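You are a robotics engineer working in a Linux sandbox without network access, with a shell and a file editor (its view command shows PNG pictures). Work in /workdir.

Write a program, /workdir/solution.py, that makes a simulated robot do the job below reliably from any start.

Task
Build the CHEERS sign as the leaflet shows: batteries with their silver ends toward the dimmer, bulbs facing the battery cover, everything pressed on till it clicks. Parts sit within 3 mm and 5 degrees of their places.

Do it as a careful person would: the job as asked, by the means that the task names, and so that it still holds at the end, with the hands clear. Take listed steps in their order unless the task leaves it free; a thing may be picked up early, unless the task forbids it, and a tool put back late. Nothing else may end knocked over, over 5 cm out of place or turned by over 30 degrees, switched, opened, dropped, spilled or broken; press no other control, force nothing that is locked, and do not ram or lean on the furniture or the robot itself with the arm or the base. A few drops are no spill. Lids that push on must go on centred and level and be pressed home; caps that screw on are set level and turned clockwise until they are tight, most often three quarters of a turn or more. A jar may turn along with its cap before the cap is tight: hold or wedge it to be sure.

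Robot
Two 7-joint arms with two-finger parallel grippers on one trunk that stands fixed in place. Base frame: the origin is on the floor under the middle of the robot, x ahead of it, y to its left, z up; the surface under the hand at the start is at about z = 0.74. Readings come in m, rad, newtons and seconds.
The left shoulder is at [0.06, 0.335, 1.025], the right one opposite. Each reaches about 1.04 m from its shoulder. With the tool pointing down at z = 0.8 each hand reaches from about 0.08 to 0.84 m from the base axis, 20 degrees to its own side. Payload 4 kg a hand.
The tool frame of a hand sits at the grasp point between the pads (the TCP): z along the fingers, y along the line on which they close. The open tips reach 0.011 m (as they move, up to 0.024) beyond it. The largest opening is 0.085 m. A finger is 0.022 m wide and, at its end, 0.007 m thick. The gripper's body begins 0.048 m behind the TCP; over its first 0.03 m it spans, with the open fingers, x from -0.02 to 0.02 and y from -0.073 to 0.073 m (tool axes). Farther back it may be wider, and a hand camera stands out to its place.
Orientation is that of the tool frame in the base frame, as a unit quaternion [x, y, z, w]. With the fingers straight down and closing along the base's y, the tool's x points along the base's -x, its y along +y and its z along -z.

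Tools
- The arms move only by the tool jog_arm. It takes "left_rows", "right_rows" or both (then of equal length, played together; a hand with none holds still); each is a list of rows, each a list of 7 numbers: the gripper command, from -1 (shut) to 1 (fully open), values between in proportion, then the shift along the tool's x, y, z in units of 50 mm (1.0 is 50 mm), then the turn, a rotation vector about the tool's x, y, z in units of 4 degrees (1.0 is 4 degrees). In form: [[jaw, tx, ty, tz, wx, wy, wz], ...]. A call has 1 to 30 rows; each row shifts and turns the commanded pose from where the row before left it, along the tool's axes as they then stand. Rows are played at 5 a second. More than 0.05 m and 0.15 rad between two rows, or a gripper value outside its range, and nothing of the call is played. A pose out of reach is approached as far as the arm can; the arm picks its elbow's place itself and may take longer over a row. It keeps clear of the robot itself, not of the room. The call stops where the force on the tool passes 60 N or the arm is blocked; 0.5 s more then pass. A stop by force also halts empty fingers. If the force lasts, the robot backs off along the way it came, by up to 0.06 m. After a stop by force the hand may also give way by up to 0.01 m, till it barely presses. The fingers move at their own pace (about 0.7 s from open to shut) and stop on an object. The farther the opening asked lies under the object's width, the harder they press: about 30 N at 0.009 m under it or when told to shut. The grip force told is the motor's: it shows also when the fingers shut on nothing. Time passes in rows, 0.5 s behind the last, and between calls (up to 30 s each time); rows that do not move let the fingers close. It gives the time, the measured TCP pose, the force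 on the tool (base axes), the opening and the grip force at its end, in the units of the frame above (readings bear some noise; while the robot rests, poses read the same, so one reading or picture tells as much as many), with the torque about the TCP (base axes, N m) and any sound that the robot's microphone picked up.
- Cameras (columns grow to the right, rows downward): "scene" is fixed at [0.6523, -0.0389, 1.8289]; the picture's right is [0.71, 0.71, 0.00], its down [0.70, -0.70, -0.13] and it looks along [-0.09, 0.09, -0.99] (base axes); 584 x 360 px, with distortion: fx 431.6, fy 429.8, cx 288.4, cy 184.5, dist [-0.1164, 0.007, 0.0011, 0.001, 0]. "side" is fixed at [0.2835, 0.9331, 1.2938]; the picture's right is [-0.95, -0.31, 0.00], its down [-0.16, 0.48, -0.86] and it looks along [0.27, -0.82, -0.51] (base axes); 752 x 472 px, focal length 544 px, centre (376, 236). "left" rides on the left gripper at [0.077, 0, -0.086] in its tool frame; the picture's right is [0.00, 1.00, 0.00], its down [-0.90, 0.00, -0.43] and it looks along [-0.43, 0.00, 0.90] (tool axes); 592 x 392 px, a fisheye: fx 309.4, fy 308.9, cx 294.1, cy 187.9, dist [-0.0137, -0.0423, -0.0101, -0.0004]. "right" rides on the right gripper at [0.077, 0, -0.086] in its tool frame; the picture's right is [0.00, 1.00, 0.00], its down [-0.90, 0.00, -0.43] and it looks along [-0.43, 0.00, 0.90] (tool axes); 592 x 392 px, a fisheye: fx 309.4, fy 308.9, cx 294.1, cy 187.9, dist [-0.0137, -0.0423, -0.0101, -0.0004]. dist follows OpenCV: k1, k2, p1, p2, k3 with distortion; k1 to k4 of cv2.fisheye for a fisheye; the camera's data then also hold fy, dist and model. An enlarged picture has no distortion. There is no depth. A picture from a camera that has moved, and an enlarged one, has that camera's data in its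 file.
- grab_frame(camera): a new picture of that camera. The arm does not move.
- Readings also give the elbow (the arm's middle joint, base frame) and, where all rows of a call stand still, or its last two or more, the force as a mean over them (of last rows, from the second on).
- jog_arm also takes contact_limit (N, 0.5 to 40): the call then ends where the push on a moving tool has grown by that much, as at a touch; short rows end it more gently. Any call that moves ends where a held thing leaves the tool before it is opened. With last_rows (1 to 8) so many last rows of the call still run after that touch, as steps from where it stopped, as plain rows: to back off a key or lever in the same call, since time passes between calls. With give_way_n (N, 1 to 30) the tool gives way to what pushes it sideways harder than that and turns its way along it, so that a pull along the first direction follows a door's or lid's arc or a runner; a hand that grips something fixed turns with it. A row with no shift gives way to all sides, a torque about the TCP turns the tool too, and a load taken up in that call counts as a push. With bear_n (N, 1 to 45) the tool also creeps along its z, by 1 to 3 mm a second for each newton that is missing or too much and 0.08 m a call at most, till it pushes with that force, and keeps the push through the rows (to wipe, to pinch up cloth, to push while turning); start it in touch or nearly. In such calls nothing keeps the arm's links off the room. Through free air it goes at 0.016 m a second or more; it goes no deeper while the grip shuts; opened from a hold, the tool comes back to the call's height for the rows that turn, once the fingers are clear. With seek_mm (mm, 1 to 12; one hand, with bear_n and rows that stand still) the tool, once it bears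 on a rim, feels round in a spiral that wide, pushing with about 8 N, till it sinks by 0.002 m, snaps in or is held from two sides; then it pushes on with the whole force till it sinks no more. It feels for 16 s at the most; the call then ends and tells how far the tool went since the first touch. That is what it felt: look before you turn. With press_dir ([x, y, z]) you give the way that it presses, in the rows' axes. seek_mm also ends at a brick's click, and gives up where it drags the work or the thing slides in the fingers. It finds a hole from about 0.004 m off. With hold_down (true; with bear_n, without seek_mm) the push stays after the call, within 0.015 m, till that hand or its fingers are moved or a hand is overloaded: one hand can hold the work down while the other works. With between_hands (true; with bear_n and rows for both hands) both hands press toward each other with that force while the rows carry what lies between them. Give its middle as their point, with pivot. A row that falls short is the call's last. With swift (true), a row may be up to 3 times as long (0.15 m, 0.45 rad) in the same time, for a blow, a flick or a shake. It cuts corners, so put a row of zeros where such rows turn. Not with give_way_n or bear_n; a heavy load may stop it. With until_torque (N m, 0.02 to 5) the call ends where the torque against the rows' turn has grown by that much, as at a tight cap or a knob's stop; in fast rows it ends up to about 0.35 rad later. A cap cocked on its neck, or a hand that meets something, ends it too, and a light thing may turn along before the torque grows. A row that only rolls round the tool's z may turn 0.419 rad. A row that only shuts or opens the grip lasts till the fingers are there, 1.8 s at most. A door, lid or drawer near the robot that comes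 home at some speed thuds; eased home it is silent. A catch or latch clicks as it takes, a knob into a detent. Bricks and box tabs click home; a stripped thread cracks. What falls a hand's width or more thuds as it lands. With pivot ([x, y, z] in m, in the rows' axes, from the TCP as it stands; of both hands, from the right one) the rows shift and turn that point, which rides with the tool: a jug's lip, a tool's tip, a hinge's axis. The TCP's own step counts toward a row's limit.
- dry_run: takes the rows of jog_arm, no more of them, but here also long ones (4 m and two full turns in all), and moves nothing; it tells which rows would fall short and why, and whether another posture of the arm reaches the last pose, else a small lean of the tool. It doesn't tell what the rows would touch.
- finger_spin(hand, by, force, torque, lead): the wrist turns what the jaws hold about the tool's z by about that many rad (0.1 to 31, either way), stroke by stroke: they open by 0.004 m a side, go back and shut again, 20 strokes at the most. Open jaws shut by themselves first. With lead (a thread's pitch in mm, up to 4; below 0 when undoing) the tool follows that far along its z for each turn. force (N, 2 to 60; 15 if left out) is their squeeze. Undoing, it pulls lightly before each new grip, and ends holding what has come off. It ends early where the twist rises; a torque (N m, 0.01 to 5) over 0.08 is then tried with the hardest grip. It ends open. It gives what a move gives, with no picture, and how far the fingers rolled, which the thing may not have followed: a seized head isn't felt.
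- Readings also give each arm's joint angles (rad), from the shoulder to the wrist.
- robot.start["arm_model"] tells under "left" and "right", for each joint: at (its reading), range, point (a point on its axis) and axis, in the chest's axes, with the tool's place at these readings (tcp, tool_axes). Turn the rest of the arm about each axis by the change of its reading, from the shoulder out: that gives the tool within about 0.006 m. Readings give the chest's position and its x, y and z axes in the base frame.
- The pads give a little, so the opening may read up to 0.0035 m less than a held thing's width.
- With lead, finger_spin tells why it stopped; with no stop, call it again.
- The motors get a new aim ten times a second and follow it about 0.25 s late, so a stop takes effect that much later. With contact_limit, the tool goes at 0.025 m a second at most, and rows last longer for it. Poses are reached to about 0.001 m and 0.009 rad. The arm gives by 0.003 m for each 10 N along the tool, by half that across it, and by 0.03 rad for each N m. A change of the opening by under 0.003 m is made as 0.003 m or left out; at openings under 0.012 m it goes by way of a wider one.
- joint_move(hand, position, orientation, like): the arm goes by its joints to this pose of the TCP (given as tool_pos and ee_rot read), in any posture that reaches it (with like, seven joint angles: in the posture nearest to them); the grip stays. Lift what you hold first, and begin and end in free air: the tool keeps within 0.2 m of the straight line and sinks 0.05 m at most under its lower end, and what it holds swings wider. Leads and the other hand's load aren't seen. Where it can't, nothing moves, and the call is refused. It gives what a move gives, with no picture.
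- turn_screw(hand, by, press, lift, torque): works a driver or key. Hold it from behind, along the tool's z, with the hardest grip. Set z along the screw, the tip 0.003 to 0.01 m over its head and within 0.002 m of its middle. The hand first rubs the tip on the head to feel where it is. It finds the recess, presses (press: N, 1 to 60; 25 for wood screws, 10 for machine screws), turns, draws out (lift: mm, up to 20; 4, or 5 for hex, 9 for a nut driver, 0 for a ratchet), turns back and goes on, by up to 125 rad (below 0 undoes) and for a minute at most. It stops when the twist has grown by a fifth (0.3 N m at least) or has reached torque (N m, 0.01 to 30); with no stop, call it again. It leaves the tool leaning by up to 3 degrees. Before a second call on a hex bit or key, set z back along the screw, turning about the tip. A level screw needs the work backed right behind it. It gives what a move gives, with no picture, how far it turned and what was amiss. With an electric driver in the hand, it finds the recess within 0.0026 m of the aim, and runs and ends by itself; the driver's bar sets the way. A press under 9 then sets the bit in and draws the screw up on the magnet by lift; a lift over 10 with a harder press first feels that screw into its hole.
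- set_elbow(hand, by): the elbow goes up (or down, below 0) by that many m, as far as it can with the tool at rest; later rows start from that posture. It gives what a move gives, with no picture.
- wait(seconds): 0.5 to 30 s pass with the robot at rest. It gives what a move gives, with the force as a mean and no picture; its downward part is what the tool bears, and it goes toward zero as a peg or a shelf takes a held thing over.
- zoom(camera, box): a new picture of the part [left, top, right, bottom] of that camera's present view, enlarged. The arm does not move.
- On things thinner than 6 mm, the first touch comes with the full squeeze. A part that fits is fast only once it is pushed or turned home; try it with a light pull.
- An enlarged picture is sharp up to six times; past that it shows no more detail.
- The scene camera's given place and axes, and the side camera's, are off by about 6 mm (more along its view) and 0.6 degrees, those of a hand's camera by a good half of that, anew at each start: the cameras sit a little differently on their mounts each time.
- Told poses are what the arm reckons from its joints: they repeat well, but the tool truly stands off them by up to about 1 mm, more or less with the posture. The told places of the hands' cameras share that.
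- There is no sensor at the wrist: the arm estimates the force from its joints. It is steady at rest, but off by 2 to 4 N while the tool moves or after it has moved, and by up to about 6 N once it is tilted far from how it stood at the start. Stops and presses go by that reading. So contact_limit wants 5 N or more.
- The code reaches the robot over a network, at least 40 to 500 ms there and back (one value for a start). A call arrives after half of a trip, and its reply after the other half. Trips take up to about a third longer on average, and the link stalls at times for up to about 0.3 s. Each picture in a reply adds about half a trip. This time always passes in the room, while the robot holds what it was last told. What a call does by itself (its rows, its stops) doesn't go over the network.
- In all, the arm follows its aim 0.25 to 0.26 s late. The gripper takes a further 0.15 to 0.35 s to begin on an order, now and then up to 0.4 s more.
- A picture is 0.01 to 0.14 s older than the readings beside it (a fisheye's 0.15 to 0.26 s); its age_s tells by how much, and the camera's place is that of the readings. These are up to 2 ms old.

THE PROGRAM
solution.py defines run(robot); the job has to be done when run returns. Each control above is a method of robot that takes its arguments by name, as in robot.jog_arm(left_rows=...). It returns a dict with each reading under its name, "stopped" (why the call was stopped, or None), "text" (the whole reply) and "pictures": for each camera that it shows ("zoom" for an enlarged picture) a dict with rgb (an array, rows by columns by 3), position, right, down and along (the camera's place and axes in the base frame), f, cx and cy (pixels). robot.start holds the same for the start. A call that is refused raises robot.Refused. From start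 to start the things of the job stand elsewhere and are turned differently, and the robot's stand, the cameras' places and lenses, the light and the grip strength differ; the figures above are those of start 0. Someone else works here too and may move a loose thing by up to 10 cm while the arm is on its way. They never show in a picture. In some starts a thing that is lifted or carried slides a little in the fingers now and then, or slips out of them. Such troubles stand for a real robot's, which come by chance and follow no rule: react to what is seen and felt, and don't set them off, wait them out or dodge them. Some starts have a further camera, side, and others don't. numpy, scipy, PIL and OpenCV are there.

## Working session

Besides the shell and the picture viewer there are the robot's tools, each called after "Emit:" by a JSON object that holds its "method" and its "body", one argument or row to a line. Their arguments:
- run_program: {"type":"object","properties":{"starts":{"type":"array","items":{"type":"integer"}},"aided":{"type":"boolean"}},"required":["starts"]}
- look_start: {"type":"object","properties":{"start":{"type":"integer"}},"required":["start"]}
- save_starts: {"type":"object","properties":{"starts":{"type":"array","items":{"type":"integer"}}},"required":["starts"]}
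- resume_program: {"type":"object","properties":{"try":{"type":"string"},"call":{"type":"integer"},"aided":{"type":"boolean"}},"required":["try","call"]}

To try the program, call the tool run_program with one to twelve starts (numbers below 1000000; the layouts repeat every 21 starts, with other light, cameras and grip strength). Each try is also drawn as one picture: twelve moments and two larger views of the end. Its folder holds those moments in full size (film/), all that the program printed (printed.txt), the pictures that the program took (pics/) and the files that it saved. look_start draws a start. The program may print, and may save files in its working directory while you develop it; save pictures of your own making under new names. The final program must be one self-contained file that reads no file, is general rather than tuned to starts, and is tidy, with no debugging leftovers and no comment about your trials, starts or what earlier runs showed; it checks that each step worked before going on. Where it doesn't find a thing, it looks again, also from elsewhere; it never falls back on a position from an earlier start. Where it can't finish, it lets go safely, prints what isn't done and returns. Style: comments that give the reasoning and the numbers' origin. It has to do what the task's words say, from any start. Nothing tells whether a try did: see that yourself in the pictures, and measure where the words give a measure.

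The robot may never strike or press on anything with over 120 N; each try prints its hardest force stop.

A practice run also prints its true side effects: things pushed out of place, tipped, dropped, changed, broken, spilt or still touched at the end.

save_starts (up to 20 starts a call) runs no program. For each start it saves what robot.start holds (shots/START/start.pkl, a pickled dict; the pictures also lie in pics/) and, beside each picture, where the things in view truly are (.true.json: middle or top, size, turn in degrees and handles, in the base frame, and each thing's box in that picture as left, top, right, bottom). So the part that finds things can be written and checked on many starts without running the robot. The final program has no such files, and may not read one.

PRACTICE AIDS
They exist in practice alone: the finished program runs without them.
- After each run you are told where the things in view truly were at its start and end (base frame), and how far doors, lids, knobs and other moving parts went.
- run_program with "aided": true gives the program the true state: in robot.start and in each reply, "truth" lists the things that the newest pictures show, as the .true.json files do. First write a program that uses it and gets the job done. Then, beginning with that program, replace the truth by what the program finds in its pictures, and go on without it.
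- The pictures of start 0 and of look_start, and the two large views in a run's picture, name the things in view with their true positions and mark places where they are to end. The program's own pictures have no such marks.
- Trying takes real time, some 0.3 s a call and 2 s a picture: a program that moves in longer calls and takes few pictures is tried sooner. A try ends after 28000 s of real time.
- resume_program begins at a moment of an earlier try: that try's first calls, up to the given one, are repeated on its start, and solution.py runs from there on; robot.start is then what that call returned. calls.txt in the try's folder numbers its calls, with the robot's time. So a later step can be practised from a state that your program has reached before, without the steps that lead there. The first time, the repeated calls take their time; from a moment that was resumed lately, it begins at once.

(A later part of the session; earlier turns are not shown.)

View /workdir/v/a.png

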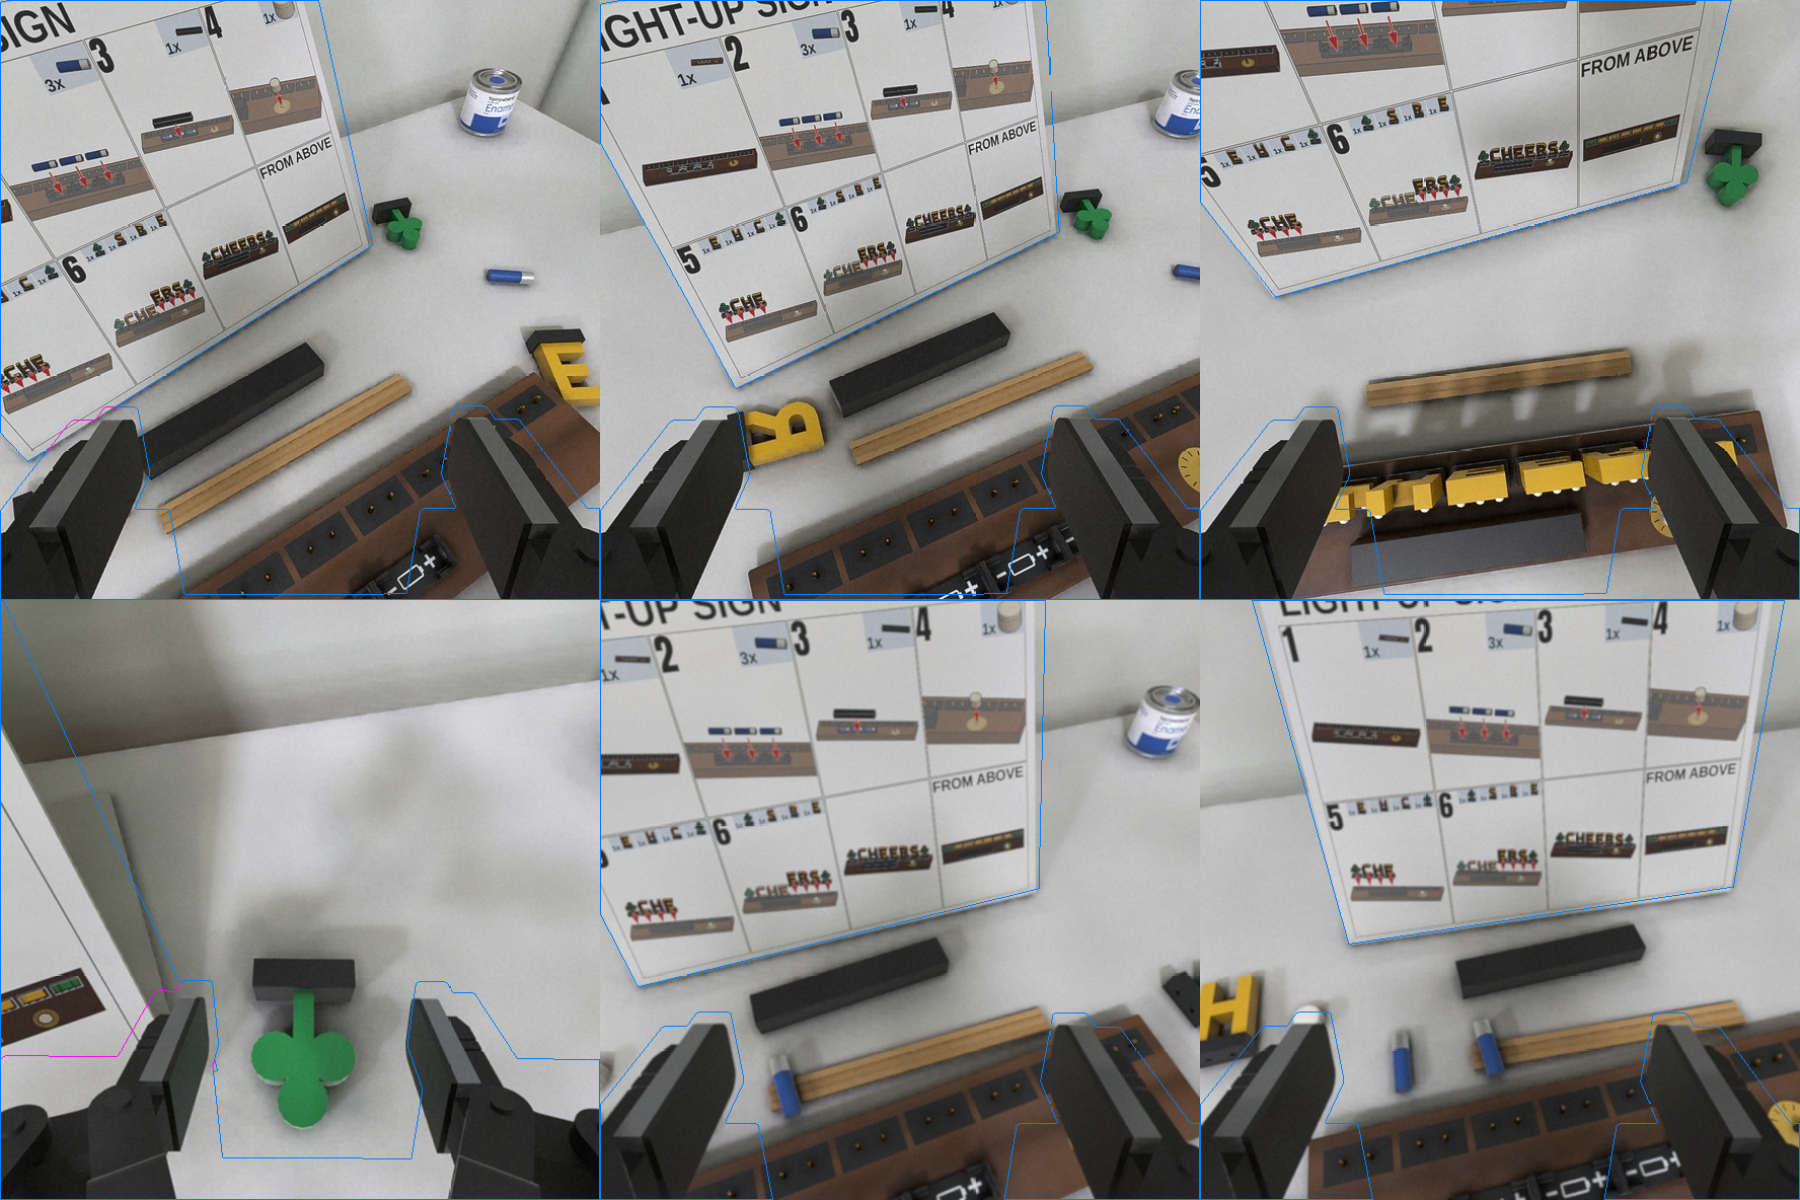

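```bash
cd /workdir && wc -l src/*.py && cat src/p7_job.py
```

```text
    94 src/exp_core.py
    83 src/p1_geometry.py
   187 src/p2_shapes.py
   416 src/p3_vision.py
   313 src/p4_table.py
   128 src/p5_arm.py
   383 src/p6_planner.py
   435 src/p7_job.py
    24 src/z_collect.py
   109 src/z_dev.py
  2172 total
# ------------------------------------------------------------------------------------------
# The job.
# ------------------------------------------------------------------------------------------

# The leaflet's steps in their order: each part with its seat in the base's frame. A battery's
# z, its silver end, points along the base's x to the dimmer; the figures' -y faces the cover.
STEPS = [*[("battery", shift(*holder, BASE_TOP + 11) @ turn("y", 90)) for holder in HOLDERS],
         ("cover", shift(*HOLDERS[1], BASE_TOP)),
         ("knob", shift(*DIMMER, BASE_TOP)),
         *[(kind, shift(*socket, BASE_TOP))
           for kind, socket in zip(["shamrock", *"CHEERS", "shamrock"], SOCKETS)]]


class Job:
    ZOOM = [134, 10, 454, 330]   # the fisheye's middle: 70 degrees wide, the fingers at the bottom
    TOUCH = 6                    # N; the force reading wanders by 2 to 4 N in a move
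    # How high above its seat a part that is out of line comes to rest: on the holder's dividers,
    # on the holder itself, on the shaft, or (a figure) on the pins.
    RIMS = {"battery": 15, "cover": 19, "knob": 11}

    def __init__(self, robot):
        self.robot = robot
        self.arms = [Arm(robot, side) for side in ("left", "right")]
        self.table = Table(kind for kind, _ in STEPS)
        self.planner = Planner(self.arms, self.table)
        self.held = None      # the grasp, while a thing is in a hand
        self.looks = 0        # since the base was last seen whole
        self.unfound = set()  # kinds that have been looked for in vain

    # ---- Getting about ---------------------------------------------------------------------

    def outline(self, arm):
        """The points of a hand and its load, and the relief that they have to stay above."""
        if self.held and self.held.arm is arm:
            return self.held.laden_skin, self.planner.airspace(self.held.thing)
        return gripper_skin(round(arm.opening), 0), self.planner.airspace()

    def go(self, arm, joints):
        if abs(arm.joints - joints).max() > 0.02:
            self.rise(arm)
            for stop in self.planner.way(arm, joints, *self.outline(arm)):
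                reply = arm.swing(stop)
                self.check_hold()
                if reply["stopped"]:
                    raise Setback(reply["stopped"])

    def travel(self, arm, joints):
        """One arm works at a time; the other is parked first."""
        other = self.planner.other(arm)
        if abs(other.joints - Planner.PARKED).max() > 0.2:
            self.go(other, Planner.PARKED)
        self.go(arm, joints)

    def rise(self, arm, at_least=0.0):
        """Straight up, till the hand is above everything near it."""
        points, airspace = self.outline(arm)
        height = max(at_least, 20 - airspace.clearance(arm.pose, points))
        if height > 3:
            arm.jog(raised(arm.pose, min(height, 130)), 12)

    def lower(self, arm, goal, expected=0):
        """Sideways to above a pose, then slowly down till it is reached or something is touched,
        as is expected below the given height. Returns how far above the pose the tool stopped."""
        height = arm.pose[2, 3] - goal[2, 3]
        arm.jog(raised(goal, height), 10)
        for _ in range(6):
            # A long descent strays by up to 1.5, so it is aimed again shortly before the end.
            stop = 25 if height > 40 else 0
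            reply = arm.jog(raised(goal, stop), 2.5, contact_limit=self.TOUCH)
            before, height = height, arm.pose[2, 3] - goal[2, 3]
            # A stray force reading also stops the tool, but doesn't keep it from going on.
            if (height < expected or before - height < 4) if reply["stopped"] else not stop:
                break
        self.check_hold()
        return height

    # ---- Looking ---------------------------------------------------------------------------

    def picture(self, arm):
        arm.note(self.robot.wait(seconds=0.5))   # a picture is up to 0.26 s older than its pose
        self.check_hold()
        picture = self.robot.zoom(camera=arm.side, box=self.ZOOM)["pictures"]["zoom"]
        return View(picture, arm.pose, arm.mount, arm.solids(False) + self.planner.other(arm).solids(True))

    def look(self, arm):
        """Take a picture, and bring the base, the load and the loose things up to date by it."""
        view = self.picture(arm)
        # Glare can also hide the base, so a view doesn't count against one that has just found it.
        self.looks += 1
        if not self.table.follow_base(view) and self.looks > 3:
            self.rise(arm)
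            self.locate_base(arm)
            raise Setback("the base did not look as expected, and has been located anew")
        if self.held and self.held.thing.kind != "knob":   # which is too pale to be made out there
            self.measure_grip(view)
        self.table.update(view)
        return view

    def visit(self, arm, point, distance, yaw=0, look_ahead=0):
        """Go to where a point is seen, if there is such a place. yaw counts from the wrist's
        easiest position, in which the camera is on the far side of the hand."""
        bearing = heading(np.subtract(point, arm.shoulder))
        joints = self.planner.viewpoint(arm, point, distance, bearing + 180 + yaw, look_ahead)
        if joints is not None:
            self.travel(arm, joints)
            if arm.opening < 85 and not self.held:
                arm.set_opening(85)   # so that the fingers hide less
        return joints is not None

    def locate_base(self, arm):
        """Find the base from high above: where it last was, or about the space before the robot."""
        known = [self.table.base.middle[:2]] if self.table.base else []
        for x, y in known + [(580, 150), (580, 0), (580, 300), (480, 150), (680, 150), (580, -150)]:
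            if self.visit(arm, (x, y, TABLE_Z), 480, look_ahead=-5):
                view = self.picture(arm)
                if self.table.find_base(view):
                    self.looks = 0
                    return view
        raise Setback("the base is not to be seen")

    def calibrate(self, arm):
        """A hand's camera sits some 4 mm and 0.4 degrees off its told pose. Views of the base
        from opposite sides, slants and distances tell that error from the base's own place."""
        views, base = [self.locate_base(arm)], self.table.base
        point = base.middle + (0, np.clip(arm.shoulder[1] - base.middle[1], -130, 130), 0)
        for yaw, look_ahead in ((-75, 25), (0, -15), (75, 25)):
            if self.visit(arm, point, 210, yaw, look_ahead):
                views.append(self.picture(arm))
        before = base.pose, arm.mount.pose
        adjust(views, self.table.things, [Freedom(base, shift(*base.middle), (10, 10, 0, 0, 0, 3)),
                                          Freedom(arm.mount, arm.mount.pose, (4, 4, 6, 0.4, 0.4, 0.4))],
               (12, 8, 5, 3, 1.5, 1))
        if min(view.judge(base, self.table.things)[1] for view in views) < Table.LIKELY:
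            base.pose, arm.mount.pose = before
            raise Setback("the views of the base don't agree")

    def find_leaflet(self):
        """It is of interest only as the one tall thing near the parts."""
        arm, base = self.arms[0], self.table.base
        for behind, distance, look_ahead in ((190, 430, -35), (240, 480, -45), (130, 380, -25)):
            views = [self.picture(arm) for side in (-50, 50)
                     if self.visit(arm, base.middle + (behind, side, 0), distance, 0, look_ahead)]
            if leaflet := len(views) == 2 and sighted_leaflet(*views, base):
                return self.table.things.append(leaflet)
        print("No leaflet is to be seen behind the base.")

    def survey(self, round_):
        """Where to look, from how far and with what yaw, to see all of the table. Each further
        round does it from nearer and from other sides."""
        spots = [(140, 0), (140, 340), (-130, 340), (-130, 0), (-130, -340), (140, -340)]
        if round_:
            spots = [(x * (-1) ** row, 440 - 220 * row) for row in range(5) for x in (190, 0, -190)]
        return [(self.table.base.middle + (x, y, 0), 320 if round_ else 400, (0, 60, -60)[round_ % 3])
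                for x, y in spots]

    def nearer_first(self, point):
        return sorted(self.arms, key=lambda arm: norm(point - arm.shoulder))

    def inspect(self, point, distance, yaw=0):
        for arm in self.nearer_first(point):
            if self.visit(arm, point, distance, yaw, look_ahead=-10 if point[0] > 620 else 5):
                return self.look(arm)
        return None

    def identify(self, thing):
        """Look squarely at a figure's face, or down on a battery, to learn which way round it is."""
        standing = thing.kind in FIGURES and abs(thing.pose[2, 1]) < 0.5
        for arm, yaw in itertools.product(self.nearer_first(thing.middle), (0, 180, 30, 210)):
            yaw += heading(thing.pose[:3, 1]) - heading(thing.middle - arm.shoulder)
            if self.visit(arm, thing.middle, 220, yaw, look_ahead=55 * standing):
                self.look(arm)
            if thing.sided or thing not in self.table.things:
                return
        raise Setback(f"it can't be seen which way round the {thing.kind} is")

    def examine(self, kind, place):
        """Look at a place from three sides, to make out a part that may lie there in any pose."""
        for arm in self.nearer_first(place):
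            views = [self.look(arm) for yaw, look_ahead in ((-70, 22), (70, 22), (0, -8))
                     if self.visit(arm, place, 230, yaw, look_ahead)]
            if len(views) > 1:
                return self.table.reconstruct(views, kind, place)

    def search(self, kind, rounds, done):
        """Look for a part till done() holds: round where it was last seen, then everywhere. After
        each stage, whatever has its colour and was not made out is examined."""
        stages = [self.survey(round_) for round_ in range(rounds)]
        if kind in self.table.last_seen:
            point = np.r_[self.table.last_seen.pop(kind)[:2], TABLE_Z]
            stages[:0] = [[(point, 330, 0)], [(point, 380, 80)]]
        for stage in stages:
            self.table.puzzles = []
            for sight in stage:
                self.inspect(*sight)
                if done():
                    return True
            places = [thing.middle for thing in self.table.loose(kind) if thing.match < Table.SURE]
            places += [place for colour, place in self.table.puzzles if colour == COLOURS[kind]]
            for _ in range(3):
                if places:
                    self.examine(kind, places[0])
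                    places = [place for place in places if norm(place - places[0]) > 60]
                    if done():
                        return True
        return False

    def take_stock(self):
        """A part whose place isn't known could be knocked over, or have another put on top of it."""
        for kind in self.table.lacking():
            if kind in self.table.lacking() and kind not in self.unfound:
                if not self.search(kind, 2, lambda: kind not in self.table.lacking()):
                    self.unfound.add(kind)
        self.unfound &= set(self.table.lacking())

    # ---- Holding ---------------------------------------------------------------------------

    def check_hold(self):
        """The fingers close further once a thing has slipped out."""
        grasp = self.held
        if grasp:
            grasp.thing.pose = grasp.arm.pose @ grasp.grip
            if grasp.arm.width < grasp.pinch.width - 8 and not grasp.arm.clicked:
                self.table.forget(grasp.thing)
                self.held = self.table.carried = None
                grasp.arm.set_opening(85)
                raise Setback(f"the {grasp.thing.kind} has slipped out of the fingers")

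    def measure_grip(self, view):
        """The pads fix a thing across them, but it can slide down between them. One picture tells
        such a slide badly, so it is believed only where it fits much better."""
        grasp, things = self.held, self.table.things
        thing, tool = grasp.thing, grasp.arm.pose
        before, fall, fits = thing.pose, tool[:3, :3] @ (tool[2, :3] * (-1, 0, -1)), []
        for slide in (0, 4, 8, 13, 19, 26, 33, 40):
            thing.pose = shift(*slide * fall) @ before
            frame = shift(*thing.middle - tool[:3, 3]) @ tool
            miss = adjust([view], things, [Freedom(thing, frame, (3, 1, min(slide, 1), 0.3, 0.3, 0.3))],
                          (5, 3, 1.5, 1))
            fits.append((miss * (1.3 if slide else 1), slide, thing.pose))
            if miss < 0.5:
                break
        _, slide, thing.pose = min(fits, key=lambda fit: fit[0])
        grasp.grip = inv(tool) @ thing.pose
        # In a long slide a thing may also swing, which the camera can't see from where it is.
        if slide > 10 or view.judge(thing, things)[1] < Table.LIKELY:
            grasp.trusted = False

    def take(self, grasp):
        arm, thing = grasp.arm, grasp.thing
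        place, planned = thing.middle, thing.pose
        self.travel(arm, grasp.joints)
        arm.set_opening(max(grasp.opening, 60))   # so that the fingers hide less
        view = self.look(arm)
        # It may have been moved, or have been taken for something else from afar.
        thing = min(self.table.loose(thing.kind), key=lambda it: norm(it.middle - place), default=None)
        if thing is None or norm(thing.middle - place) > 12:
            raise Setback(f"the {grasp.thing.kind} is not where it was")
        if not thing.examined and min(thing.match, view.judge(thing, self.table.things)[1]) < 0.75:
            thing.match = min(thing.match, 0.75)
            return self.examine(thing.kind, thing.middle)
        grasp.thing = thing
        self.planner.refresh(grasp, planned)
        arm.set_opening(grasp.opening)
        thing.examined = False
        if self.lower(arm, grasp.tool) > 2:
            raise Setback(f"the fingers met something on their way to the {thing.kind}")
        grasp.grip = shift(*(inv(arm.pose) @ grasp.tool)[:3, 3] * (1, 0, 1)) @ grasp.grip
        arm.set_opening(0)
        if abs(arm.width - grasp.pinch.width) > 4.5:
            arm.set_opening(grasp.opening)
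            raise Setback(f"the fingers did not close on the {thing.kind} as they should")
        # From here on a touch ends each descent, so the tips may come right down to the table.
        self.held, self.table.carried, grasp.skim, arm.clicked = grasp, thing, -2.5, False
        thing.match, thing.askew = 1, False
        self.rise(arm, Planner.HOVER)
        self.check_hold()

    def let_go(self):
        grasp, arm = self.held, self.held.arm
        grasp.thing.pose = arm.pose @ grasp.grip
        arm.set_opening(grasp.opening)
        self.held = self.table.carried = None
        self.rise(arm, Planner.HOVER)

    def set_down(self, move):
        grasp, arm = move.grasp, move.grasp.arm
        self.travel(arm, move.joints)
        self.look(arm)
        others, airspace, _ = self.planner.surroundings(grasp.thing, 1)
        if not (self.planner.placings(grasp, [move.target], others, airspace, False)
                and others.clearance(move.target, thing_skin(grasp.thing.kind)) > -5):
            raise Setback("the spot is taken, or the part has slid too far in the fingers")
        # An early touch is either something on that spot or, if it comes again, the table itself
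        # under a part that hangs lower than is thought.
        if self.lower(arm, raised(move.target @ inv(grasp.grip), -4), 6) > 9 and grasp.trusted:
            grasp.trusted = False
            raise Setback(f"the {grasp.thing.kind} met something above the table")
        self.let_go()
        grasp.thing.pose = move.target

    def unload(self):
        """Put the load on any free spot, or else gently on whatever is under it."""
        grasp = self.held
        if move := self.planner.onward(grasp, None):
            return self.set_down(move)
        self.check_hold()
        self.lower(grasp.arm, raised(grasp.arm.pose, TABLE_Z - grasp.thing.bottom))
        self.let_go()

    def fit(self, move, seat):
        """Line the held part up with its seat by pictures that show both, and press it home."""
        grasp, arm, base = move.grasp, move.grasp.arm, self.table.base
        thing, rim = grasp.thing, self.RIMS.get(grasp.thing.kind, 10)
        seat = min((seat @ twin for twin in twins(thing.kind)),
                   key=lambda pose: norm(untwist(inv(base.pose @ pose) @ move.target)[3:]))

        def aim():
            self.look(arm)
            if not grasp.can_fit(base.pose @ seat):
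                raise Setback(f"the {thing.kind} has slid too far in the fingers")
            return base.pose @ seat @ inv(grasp.grip)

        self.travel(arm, move.joints)
        self.lower(arm, raised(aim(), rim + 8))
        for attempt in range(3):
            goal = aim()
            height = self.lower(arm, goal, rim + 2)
            # Pushed down on one end, a battery or the cover would only swing in the fingers.
            if height < (rim - 3 if thing.kind in ("battery", "cover") else rim + 8):
                if not arm.clicked and (height > rim - 3 or attempt):
                    arm.press(25, seek_mm=3 + attempt)
                arm.press(25 + 5 * attempt)
            if arm.clicked:
                self.let_go()
                return self.table.fix(thing, seat)
            self.check_hold()
            arm.jog(raised(arm.pose, max(goal[2, 3] + rim + 8 - arm.pose[2, 3], 5)), 5)
        grasp.trusted, thing.sided = False, 0   # so that it is put down, looked at and grasped anew
        raise Setback(f"the {thing.kind} does not click home")

    def confirm(self, thing, arm):
        """A click tells that a part is fast; a picture has to show that it is so in its own place."""
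        for yaw in (None, 0, 70, -70):
            view = self.look(arm) if yaw is None else self.inspect(thing.middle, 240, yaw)
            if view:
                middle = thing.middle
                adjust([view], self.table.things, [sliding(thing, 2, 2)], (5, 3, 1.5, 1))
                there = view.judge(thing, self.table.things)[1] > 0.5 and norm(thing.middle - middle) < 3
                self.table.carry_fitted()
                if there:
                    return
        raise Setback(f"the {thing.kind} has clicked, but is not seen in its place")

    # ---- The steps -------------------------------------------------------------------------

    def persist(self, action, tries):
        """Repeat an action, drawing back after each setback, till it goes through."""
        for left in reversed(range(tries)):
            try:
                return action()
            except (Setback, self.robot.Refused) as setback:
                print(f"Setback: {setback}")
                if not left:
                    raise
                for arm in self.arms:
                    self.rise(arm)

    def build(self, kind, seat):
        """Bring one part to its seat, by as many moves as that takes."""
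        planner = self.planner
        planner.spoilt_tools, planner.spoilt_spots = [], []

        def advance():
            for _ in range(12):
                if not self.held:
                    self.take_stock()
                goal = self.table.base.pose @ seat
                if self.held:
                    move = planner.onward(self.held, goal if self.held.thing.kind == kind else None)
                    if move is None:
                        self.unload()
                    elif move.final:
                        self.fit(move, seat)
                        return move.grasp
                    else:
                        with self.noting(planner.spoilt_spots, move.target[:2, 3]):
                            self.set_down(move)
                elif (move := planner.plan(kind, goal)) is None:
                    if not self.search(kind, 4, lambda: planner.plan(kind, goal)):
                        raise Impasse(f"no {kind} is to be seen where it can be taken")
                elif move.final and not move.grasp.thing.sided:
                    self.identify(move.grasp.thing)
                else:
                    with self.noting(planner.spoilt_tools, move.grasp.tool):
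                        self.take(move.grasp)
            raise Setback(f"the {kind} comes no nearer to its place")

        grasp = self.persist(advance, 14)
        self.persist(lambda: self.confirm(grasp.thing, grasp.arm), 3)

    @contextmanager
    def noting(self, spoilt, item):
        """Put an item on a list if there is a setback."""
        try:
            yield
        except (Setback, self.robot.Refused):
            spoilt.append(item)
            raise

    def prepare(self):
        for arm in reversed(self.arms):
            self.persist(lambda: self.calibrate(arm), 3)
        self.persist(self.find_leaflet, 3)
        for sight in self.survey(0):
            self.persist(lambda: self.inspect(*sight), 3)

    def clear_away(self):
        """Leave nothing in the fingers, and take both hands away."""
        if self.held:
            self.unload()
        for arm in self.arms:
            self.go(arm, Planner.PARKED)


def run(robot):
    job, to_do = Job(robot), list(STEPS)
    try:
        job.prepare()
        while to_do:
            job.build(*to_do[0])
            to_do.pop(0)
    except (Setback, Impasse, robot.Refused) as reason:
        print(f"Giving up, as {reason}. Not done: " + ", ".join(kind for kind, _ in to_do))
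    with suppress(Setback, robot.Refused):
        job.persist(job.clear_away, 3)
```

```bash
cd /workdir && cat src/p6_planner.py
```

```text
# ------------------------------------------------------------------------------------------
# Planning: how a part is held, by which hand, and where it is put down on the way.
# ------------------------------------------------------------------------------------------

@dataclass(frozen=True)
class Pinch:
    """Two opposite faces of a part that the pads can close on."""
    middle: tuple       # between the pads, in the part's frame
    axis: int           # along which the fingers close
    width: float
    depths: tuple       # how far the tips may reach past the middle, the best first
    cost: float = 0     # of using it rather than the surest one
    fitting: float = 0  # the tool's greatest slant when fitting the part; 0: only for carrying
    leeway: float = 7   # how far from the middle the pads may then be


def figure_pinches(height, shoulders, spines, waist=0):
    return [Pinch((waist, -0.7, 50), 1, 17.5, (10,), fitting=20),   # bulbs and back
            Pinch((0, 0, 13), 0, 47, (8, 3.5, 1.5)),            # the foot's ends, to stand it up
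            Pinch((0, 0, shoulders), 0, 44, (7, 4, 1), 2),
            *[Pinch((x, 0, height / 2), 2, height, (7, 4, 1), 2.5) for x in spines]]


# The holder leaves a gap of 28 for a finger of 22, so a battery goes in with little slant.
PINCHES = {
    **{kind: figure_pinches(76, 58, (0,)) for kind in "ESR"},
    # The C's middle is empty. When it lies on its spine, the tips can't go far past that.
    "C": figure_pinches(76, 58, (0,), waist=-8) + [Pinch((-8, -0.7, 50), 1, 17.5, (3,), 1)],
    "H": figure_pinches(76, 58, (-14, 14)),
    "shamrock": figure_pinches(72.5, 44, (0,)),
    "battery": [Pinch((0, 0, 0), 1, 14, (5.3, 4, 2.5), fitting=10, leeway=2.5),
                *[Pinch((0, 0, z), 1, 14, (5.3, 4, 2.5), abs(z) / 12) for z in (-16, -8, 8, 16)],
                *[Pinch((0, y, 0.3), 2, 50, (5.3, 3.5, 1.8), 2 + abs(y) / 5) for y in (-5, 0, 5)]],
    "cover": [Pinch((0, 0, 14), 1, 31, (8, 4), fitting=20),
              *[Pinch((x, 0, 14), 1, 31, (8, 4, 1, -2), 1) for x in (-45, 0, 45)]],
    "knob": [Pinch((0, 0, 10), 1, 22.4, (7, 4, 2), fitting=28),
             *[Pinch((0, 0, z), 1, 22.4, (3, 1.5), 1) for z in (4, 13)],   # to turn it over
             Pinch((0, 0, 8.6), 2, 17.2, (7, 4, 2), 2)],
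}


@lru_cache(maxsize=None)
def gripper_skin(opening, width):
    """Points on the gripper. The fingers are as long as when they have closed to width; the
    hand's boxes are 4 larger all round, which its coarser points need."""
    tip = fingertip(width)
    return np.vstack([skin(*box, 3) for box in finger_boxes(opening, tip)]
                     + [skin(*(np.sort(box) + (-4, 4)), 10) for box in hand_boxes(opening, tip)])


@lru_cache(maxsize=None)
def thing_skin(kind):
    return skin(*BOUNDS[kind], 8)


class Relief:
    """The height of whatever is on the table, on a 1 mm grid, widened by a margin. Since the
    hand comes and goes straight down and up, a pose that is above the relief can be reached."""
    CORNER = np.array([0, -800])

    def __init__(self, things, margin, under=None):
        self.height = np.full((1200, 1800), TABLE_Z, np.float32) if under is None else under.height.copy()
        for thing in things:
            for _, corners in SHAPES[thing.kind]:
                corners = carry(thing.pose, corners)
                hull = cv2.convexHull(np.round(corners[:, :2] - self.CORNER)[:, ::-1].astype(np.int32))
                left, top = np.maximum(hull.min((0, 1)) - margin - 1, 0)
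                right, bottom = np.maximum(hull.max((0, 1)) + margin + 2, 0)
                window = self.height[top:bottom, left:right]
                if window.size:
                    patch = cv2.fillConvexPoly(np.zeros(window.shape, np.uint8), hull - (left, top), 1)
                    window[grown(patch, margin) & (window < corners[:, 2].max())] = corners[:, 2].max()

    def clearance(self, poses, points):
        points = carry(poses, points)
        row, column = np.moveaxis((points[..., :2] - self.CORNER + 0.5).astype(int), -1, 0)
        return (points[..., 2] - self.height[row.clip(0, 1199), column.clip(0, 1799)]).min()


@dataclass
class Grasp:
    arm: Arm
    thing: Thing
    pinch: Pinch
    opening: float       # of the fingers, while they come and go
    tool: np.ndarray     # the tool's pose when it closes
    grip: np.ndarray     # the thing's pose in the tool's frame
    joints: np.ndarray = None   # the posture above it
    cost: float = 0
    skim: float = 1.5    # the tips' least height over what lies below: poses are good to about 1
    trusted: bool = True   # the grip is known well enough for fitting

    def can_fit(self, seat):
        """The pads must push it in about straight, and near enough to where they were meant to."""
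        tool, off_centre = seat @ inv(self.grip), carry(self.grip, np.array(self.pinch.middle, float))[0, 0]
        return (self.trusted and slant(tool) < self.pinch.fitting and abs(tool[2, 1]) < 0.12
                and abs(off_centre) < self.pinch.leeway)

    def can_set_down(self, rest):
        """Beyond about 60 degrees of slant the boxes on the wrist touch the table."""
        tool = rest @ inv(self.grip)
        return slant(tool) < 63 and abs(tool[2, 1]) < 0.4 and carry(tool, self.skin)[:, 2].min() > self.skim

    @property
    def skin(self):
        return gripper_skin(self.opening, self.pinch.width)

    @property
    def laden_skin(self):
        return np.vstack([self.skin, carry(self.grip, thing_skin(self.thing.kind))])


@dataclass
class Move:
    grasp: Grasp
    target: np.ndarray   # the thing's pose at the end
    joints: np.ndarray   # the posture above that
    final: bool          # the target is the thing's seat, not a stop on the table
    cost: float


class Planner:
    # Room left round other things, and between each open pad and the part: ample if it can be had.
    # The third figure is the greatest cost of a pinch that is allowed: a tight spot is the lesser evil.
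    CARE = ((9, 7, 1.9), (4, 5, 1.9), (2, 3.5, 1.9), (4, 5, 9), (2, 3.5, 9), (1, 2.5, 9))
    HOVER = 65    # above a grasp; the tips then clear a standing figure, and the camera sees it
    # The idle arm waits with its hand 260 before its shoulder and 250 over the table.
    PARKED = np.array([0, -0.05, 0, 2.1, 0, 1.09, 0])

    def __init__(self, arms, table):
        self.arms, self.table = arms, table
        # Where something has gone wrong in the present step: grasps, and spots to put a thing down.
        self.spoilt_tools, self.spoilt_spots = [], []

    def aversion(self, tool):
        """A cost that makes a second try differ from the first, and rules out a third alike."""
        alike = sum(norm(tool[:3, 3] - other[:3, 3]) < 15 and np.trace(tool.T[:3, :3] @ other[:3, :3]) > 2.96
                    for other in self.spoilt_tools)   # that trace means 11 degrees
        return 3 * alike if alike < 2 else np.inf

    def other(self, arm):
        return self.arms[1 - self.arms.index(arm)]

    def room(self, arm, joints, idle):
        """The room that postures have to spare, between the links' middle lines and: the other
        arm, the columns under the shoulders, and the table's ends (a wall may stand 100 beyond)."""
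        links, others = arm.chain(joints)[1][:, 2:], self.other(arm).chain(idle)[1][0]
        room = np.minimum(norm(links[:, :, None] - others).min((1, 2)) - 220, links[:, 4:, 0].min(1) - 230)
        if self.table.base:
            room = np.minimum(room, 635 - abs(links[..., 1] - self.table.base.pose[1, 3]).max(1))
        return room

    @staticmethod
    def strain(joints, start):
        """Low for an elbow that is up and bent, a wrist that isn't twisted, and a short way."""
        return (joints[..., 2] ** 2 + 0.3 * joints[..., 4] ** 2 + 3 * np.maximum(0.7 - joints[..., 3], 0)
                + 0.25 * abs(joints - start).max(-1))

    def posture(self, arm, tool, lift=0.0, start=None):
        """The best posture at lift above a tool pose from which the arm can go down to it."""
        if norm(tool[:3, 3] - arm.HAND * tool[:3, 2] - arm.shoulder) > 730:
            return None
        low, high = arm.postures(tool), arm.postures(raised(tool, lift))
        fits = abs(low - high).max(1) < 1
        if fits.any():
            fits &= np.minimum(self.room(arm, low, self.PARKED), self.room(arm, high, self.PARKED)) > 0
        strain = np.where(fits, self.strain(high, arm.joints if start is None else start), np.inf)
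        return high[np.argmin(strain)] if fits.any() else None

    def airspace(self, without=None):
        """The relief that a travelling hand keeps above."""
        return Relief([thing for thing in self.table.things if thing is not without], 14)

    def lift(self, tool, points, airspace):
        return max(self.HOVER, 20 - airspace.clearance(tool, points))

    def way(self, arm, goal, points, airspace):
        """Postures that lead to the goal: straight there if that is free, else with the arm
        raised at the shoulder, else by ever wider detours."""
        ends, up = np.array([arm.joints, goal]), -np.eye(7)[1]
        dice = np.random.default_rng(0)
        detours = [[], *(ends + rise * up for rise in (0.08, 0.16, 0.28)),
                   *(np.clip(ends + 0.25 * up + dice.normal(0, spread, (2, 7)), arm.LOWEST, arm.HIGHEST)
                     for spread in np.linspace(0.05, 0.6, 600))]
        # A start that is already too close may be left, but must not get any worse.
        idle = self.other(arm).joints
        least_height = min(10, airspace.clearance(arm.chain(arm.joints)[0], points) - 1)
        least_room = min(-25, self.room(arm, arm.joints, idle)[0] - 5)
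        for detour in detours:
            way = [arm.joints, *detour, goal]
            path = np.vstack([np.linspace(a, b, 3 + int(abs(b - a).max() / 0.03))
                              for a, b in zip(way, way[1:])])
            if (self.room(arm, path, idle).min() > least_room
                    and airspace.clearance(arm.chain(path)[0], points[::3]) > least_height):
                return [stop for a, b in zip(way, way[1:]) for stop in self.legs(arm, a, b)]
        raise Setback("there is no free way for the arm")

    def legs(self, arm, start, goal):
        """joint_move takes the even way only if the tool stays near the straight line (200 aside,
        50 under), so a way is halved till it does, with room to spare."""
        places = arm.chain(np.linspace(start, goal, 21))[0][:, :3, 3]
        if (norm(places - np.linspace(places[0], places[-1], 21)).max() < 130
                and places[:, 2].min() > places[[0, -1], 2].min() - 30):
            return [goal]
        return self.legs(arm, start, (start + goal) / 2) + self.legs(arm, (start + goal) / 2, goal)

    def viewpoint(self, arm, point, distance, yaw, look_ahead):
        """A posture from which the hand's camera sees a point: as nearly as can be from the
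        given distance, with the given yaw and that many degrees off the vertical."""
        airspace, wishes = self.airspace(), itertools.product(range(-180, 180, 20), range(-20, 41, 10))
        for more_yaw, more_ahead in sorted(wishes, key=lambda wish: abs(wish[0]) + 2 * abs(wish[1])):
            # The camera sits at (77, 0, -86) and looks 25.5 degrees off the fingers.
            tool = turn("z", yaw + more_yaw) @ turn("y", 25.5 - look_ahead - more_ahead) @ DOWN
            tool = shift(*point) @ tool @ turn("y", -25.5) @ shift(z=-distance) @ turn("y", 25.5) \
                @ shift(-77, 0, 86)
            joints = self.posture(arm, tool)
            if joints is not None and airspace.clearance(tool, gripper_skin(85, 0)) > 25:
                return joints
        return None

    def holds(self, thing, pinches):
        """(cost, pinch, tool pose at the pinch's middle, the thing's pose once it is held) for each way
        of coming at a thing from above. The tool may swing about the closing line, and lean sideways
        a little to reach farther. A thin thing then rights itself; a wide one jams as it lay."""
        for pinch, twin, side in itertools.product(pinches, twins(thing.kind), (1, -1)):
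            pose = thing.pose @ twin
            across = side * pose[:3, pinch.axis]
            if abs(across[2]) > 0.7 or side < 0 and thing.kind in SYMMETRY:
                continue
            along = np.cross(across, (0, 0, -1)) / norm(across[:2])
            frame = shift(*carry(pose, np.array(pinch.middle, float))[0])
            frame[:3, :3] = np.c_[along, across, np.cross(along, across)]
            most = {"knob": 0, "cover": 22}.get(thing.kind, 16)
            leans = [lean for lean in (0, 6, -6, 11, -11, 16, -16, 22, -22) if abs(lean) <= most]
            for swing, lean in itertools.product((0, 8, 16, 24, 33, 42, 52), leans):
                leaning = frame @ turn("x", lean)
                held = leaning @ inv(frame) @ pose if pinch.width < 20 else pose
                cost = pinch.cost + (swing / 30) ** 2 + abs(lean) / 3 + 3 * abs(across[2])
                for pitch in {swing, -swing}:
                    yield cost, pinch, leaning @ turn("y", pitch), held

    def grasps(self, thing, pinches, gap, relief, airspace, useful):
        """The grasps that are free and within reach, the best first. useful(grasp) sorts out
        those that are of no use afterwards."""
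        found = []
        for cost, pinch, middle, held in sorted(self.holds(thing, pinches), key=lambda hold: hold[0]):
            if len(found) > 12 and cost > min(grasp.cost for grasp in found) + 2:
                break
            # The last resort, for a thing far off, is to hold it by the lower corner of slanted pads.
            corner = min(pinch.depths[0] - 11 * abs(middle[2, 0]), pinch.depths[-1])
            for arm in self.arms:
                if norm(middle[:3, 3] - (arm.HAND + 20) * middle[:3, 2] - arm.shoulder) > 740:
                    continue
                for depth in pinch.depths + (corner,) * (gap == self.CARE[-1][1]):
                    tool = middle @ shift(z=depth - fingertip(pinch.width))
                    grasp = Grasp(arm, thing, pinch, min(pinch.width + 2 * gap, 85), tool, inv(tool) @ held,
                                  trusted=not thing.askew)
                    if useful(grasp) and relief.clearance(grasp.tool, grasp.skin) > grasp.skim:
                        lift = self.lift(grasp.tool, grasp.laden_skin, airspace)
                        grasp.joints = self.posture(arm, grasp.tool, lift)
                        aversion = self.aversion(grasp.tool)
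                        if grasp.joints is not None and aversion < np.inf:
                            grasp.cost = cost + aversion + self.strain(grasp.joints, arm.joints)
                            found.append(grasp)
                        break
        return sorted(found, key=lambda grasp: grasp.cost)

    def refresh(self, grasp, planned):
        """Carry a grasp over from the pose that it was planned for to the thing's latest one."""
        thing = grasp.thing
        tool = min((thing.pose @ twin @ inv(planned) @ grasp.tool for twin in twins(thing.kind)),
                   key=lambda tool: norm(untwist(inv(grasp.tool) @ tool)))
        change = untwist(inv(grasp.tool) @ tool)
        relief = Relief(self.table.things, 1)
        if (norm(change[:3]) > 12 or norm(change[3:]) > 8 or relief.clearance(tool, grasp.skin) < 0.5
                or self.posture(grasp.arm, tool) is None):
            raise Setback(f"the {thing.kind} lies otherwise than was thought")
        grasp.tool = tool

    def placings(self, grasp, targets, relief, airspace, final):
        """The moves that bring a grasped thing to some of these poses, the easiest first."""
        moves = []
        for target in targets:
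            tool = target @ inv(grasp.grip)
            if relief.clearance(tool, grasp.skin) > grasp.skim:
                lift = self.lift(tool, grasp.laden_skin, airspace)
                joints = self.posture(grasp.arm, tool, lift, grasp.joints)
                if joints is not None:
                    cost = grasp.cost + self.strain(joints, grasp.joints)
                    moves.append(Move(grasp, target, joints, final, cost))
        return sorted(moves, key=lambda move: move.cost)

    def stops(self, kind, rest, near, airspace):
        """For each free spot before or beside the base, the poses that a thing can take there."""
        base = self.table.base.pose[:3, 3]
        spots = [np.array([x, y]) for x in base[0] + np.arange(-240, 1, 30)
                 for y in base[1] + np.arange(-440, 441, 40) if x > 330]
        spots = [spot for spot in spots if all(norm(spot - other) > 80 for other in self.spoilt_spots[-3:])]
        for spot in sorted(spots, key=lambda spot: norm((spot - (base[0] - 160, near)) * (1.5, 1))):
            poses = [shift(*spot, TABLE_Z) @ turn("z", yaw) @ rest for yaw in range(0, 360, 30)]
            poses = [pose for pose in poses if airspace.clearance(pose, thing_skin(kind)) > -5]
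            if poses:
                yield poses

    def surroundings(self, thing, margin):
        """Reliefs of all other things: for the fingers, for travelling, and for fitting (there the
        fingers belong close to the base, and to the neighbours)."""
        others = [other for other in self.table.things if other is not thing]
        return (Relief(others, margin), self.airspace(thing),
                Relief([other for other in others if other is not self.table.base], 2))

    def route(self, thing, seat, moves, care, around, held=None, tried=None):
        """The first of so many moves that bring a thing to its seat, or None. With no seat, any
        free spot will do. held is the grasp if the thing is in a hand already. tried counts the
        stops that are followed up: where 60 lead nowhere, thousands more would only take time."""
        (_, gap, dearest), (others, airspace, on_base) = care, around
        tried = tried or itertools.count()

        def grasps(pinches, useful):
            if held:
                return [held] if held.pinch in pinches and useful(held) else []
            pinches = [pinch for pinch in pinches if pinch.cost <= dearest]
            return self.grasps(thing, pinches, gap, Relief([thing], 1, others), airspace, useful)

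        if moves == 1 and seat is not None:
            found, seats = [], [seat @ twin for twin in twins(thing.kind)]
            for grasp in grasps([pinch for pinch in PINCHES[thing.kind] if pinch.fitting],
                                lambda grasp: grasp.can_fit(seat)):
                if not found or grasp.cost < min(move.cost for move in found):
                    found += self.placings(grasp, seats, on_base, airspace, True)
            return min(found, key=lambda move: move.cost, default=None)
        # The move before the fitting leaves the thing the way up in which it is fitted. Any other
        # leaves it as it lies, or as it hangs in the hand if that is all that can be done.
        rests = sorted(RESTS[thing.kind], key=lambda rest: -rest[2, :3] @ thing.pose[2, :3])
        if moves == 2:
            rests = RESTS[thing.kind][:1]
        elif not held:
            rests = rests[:1]
        elif seat is None:
            rests += lying(thing.kind, DOWN @ shift(*-held.grip[:3, 3]) @ held.grip)
        near = thing.middle[1] if seat is None else (thing.middle[1] + 2 * seat[1, 3]) / 3
        for rest in rests:
            found = grasps(PINCHES[thing.kind], lambda grasp: grasp.can_set_down(rest))
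            for i, grasp in enumerate(found):
                if sum(earlier.arm is grasp.arm for earlier in found[:i]) > 2:
                    continue
                for poses in itertools.islice(self.stops(thing.kind, rest, near, airspace), 40):
                    for move in self.placings(grasp, poses, others, airspace, False)[:4]:
                        there = Thing(thing.kind, move.target)
                        if next(tried) > 60:
                            return None
                        if seat is None or self.route(there, seat, moves - 1, care, around, tried=tried):
                            return move
        return None

    def onward(self, held, seat):
        """The move for a thing that is in the hand already."""
        goals = [(seat, moves) for moves in (1, 2, 3) if seat is not None] + [(None, 1)]
        for (seat, moves), care in itertools.product(goals, self.CARE[:2]):
            around = self.surroundings(held.thing, care[0])
            if move := self.route(held.thing, seat, moves, care, around, held):
                return move
        return None

    def plan(self, kind, seat):
        """The next move toward having a thing of this kind on its seat, or None."""
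        known = sorted((thing for thing in self.table.loose() if thing.match > Table.LIKELY),
                       key=lambda thing: (thing.match < 0.72, norm(thing.middle - seat[:3, 3])))
        things, counts = [thing for thing in known if thing.kind == kind], (1, 2, 3)
        # What has fallen on the base is in the way, and is cleared off first.
        if fallen := [thing for thing in known if self.table.support(thing) == BASE_TOP]:
            things, counts, seat = fallen, (1,), None
        for care, moves, thing in itertools.product(self.CARE, counts, things):
            if move := self.route(thing, seat, moves, care, self.surroundings(thing, care[0])):
                return move
        # It is hemmed in: a neighbour has to go.
        for care, thing, other in itertools.product(self.CARE, things, known):
            if other is not thing and norm(other.middle - thing.middle) < 110:
                if move := self.route(other, None, 1, care, self.surroundings(other, care[0])):
                    return move
        return None
```

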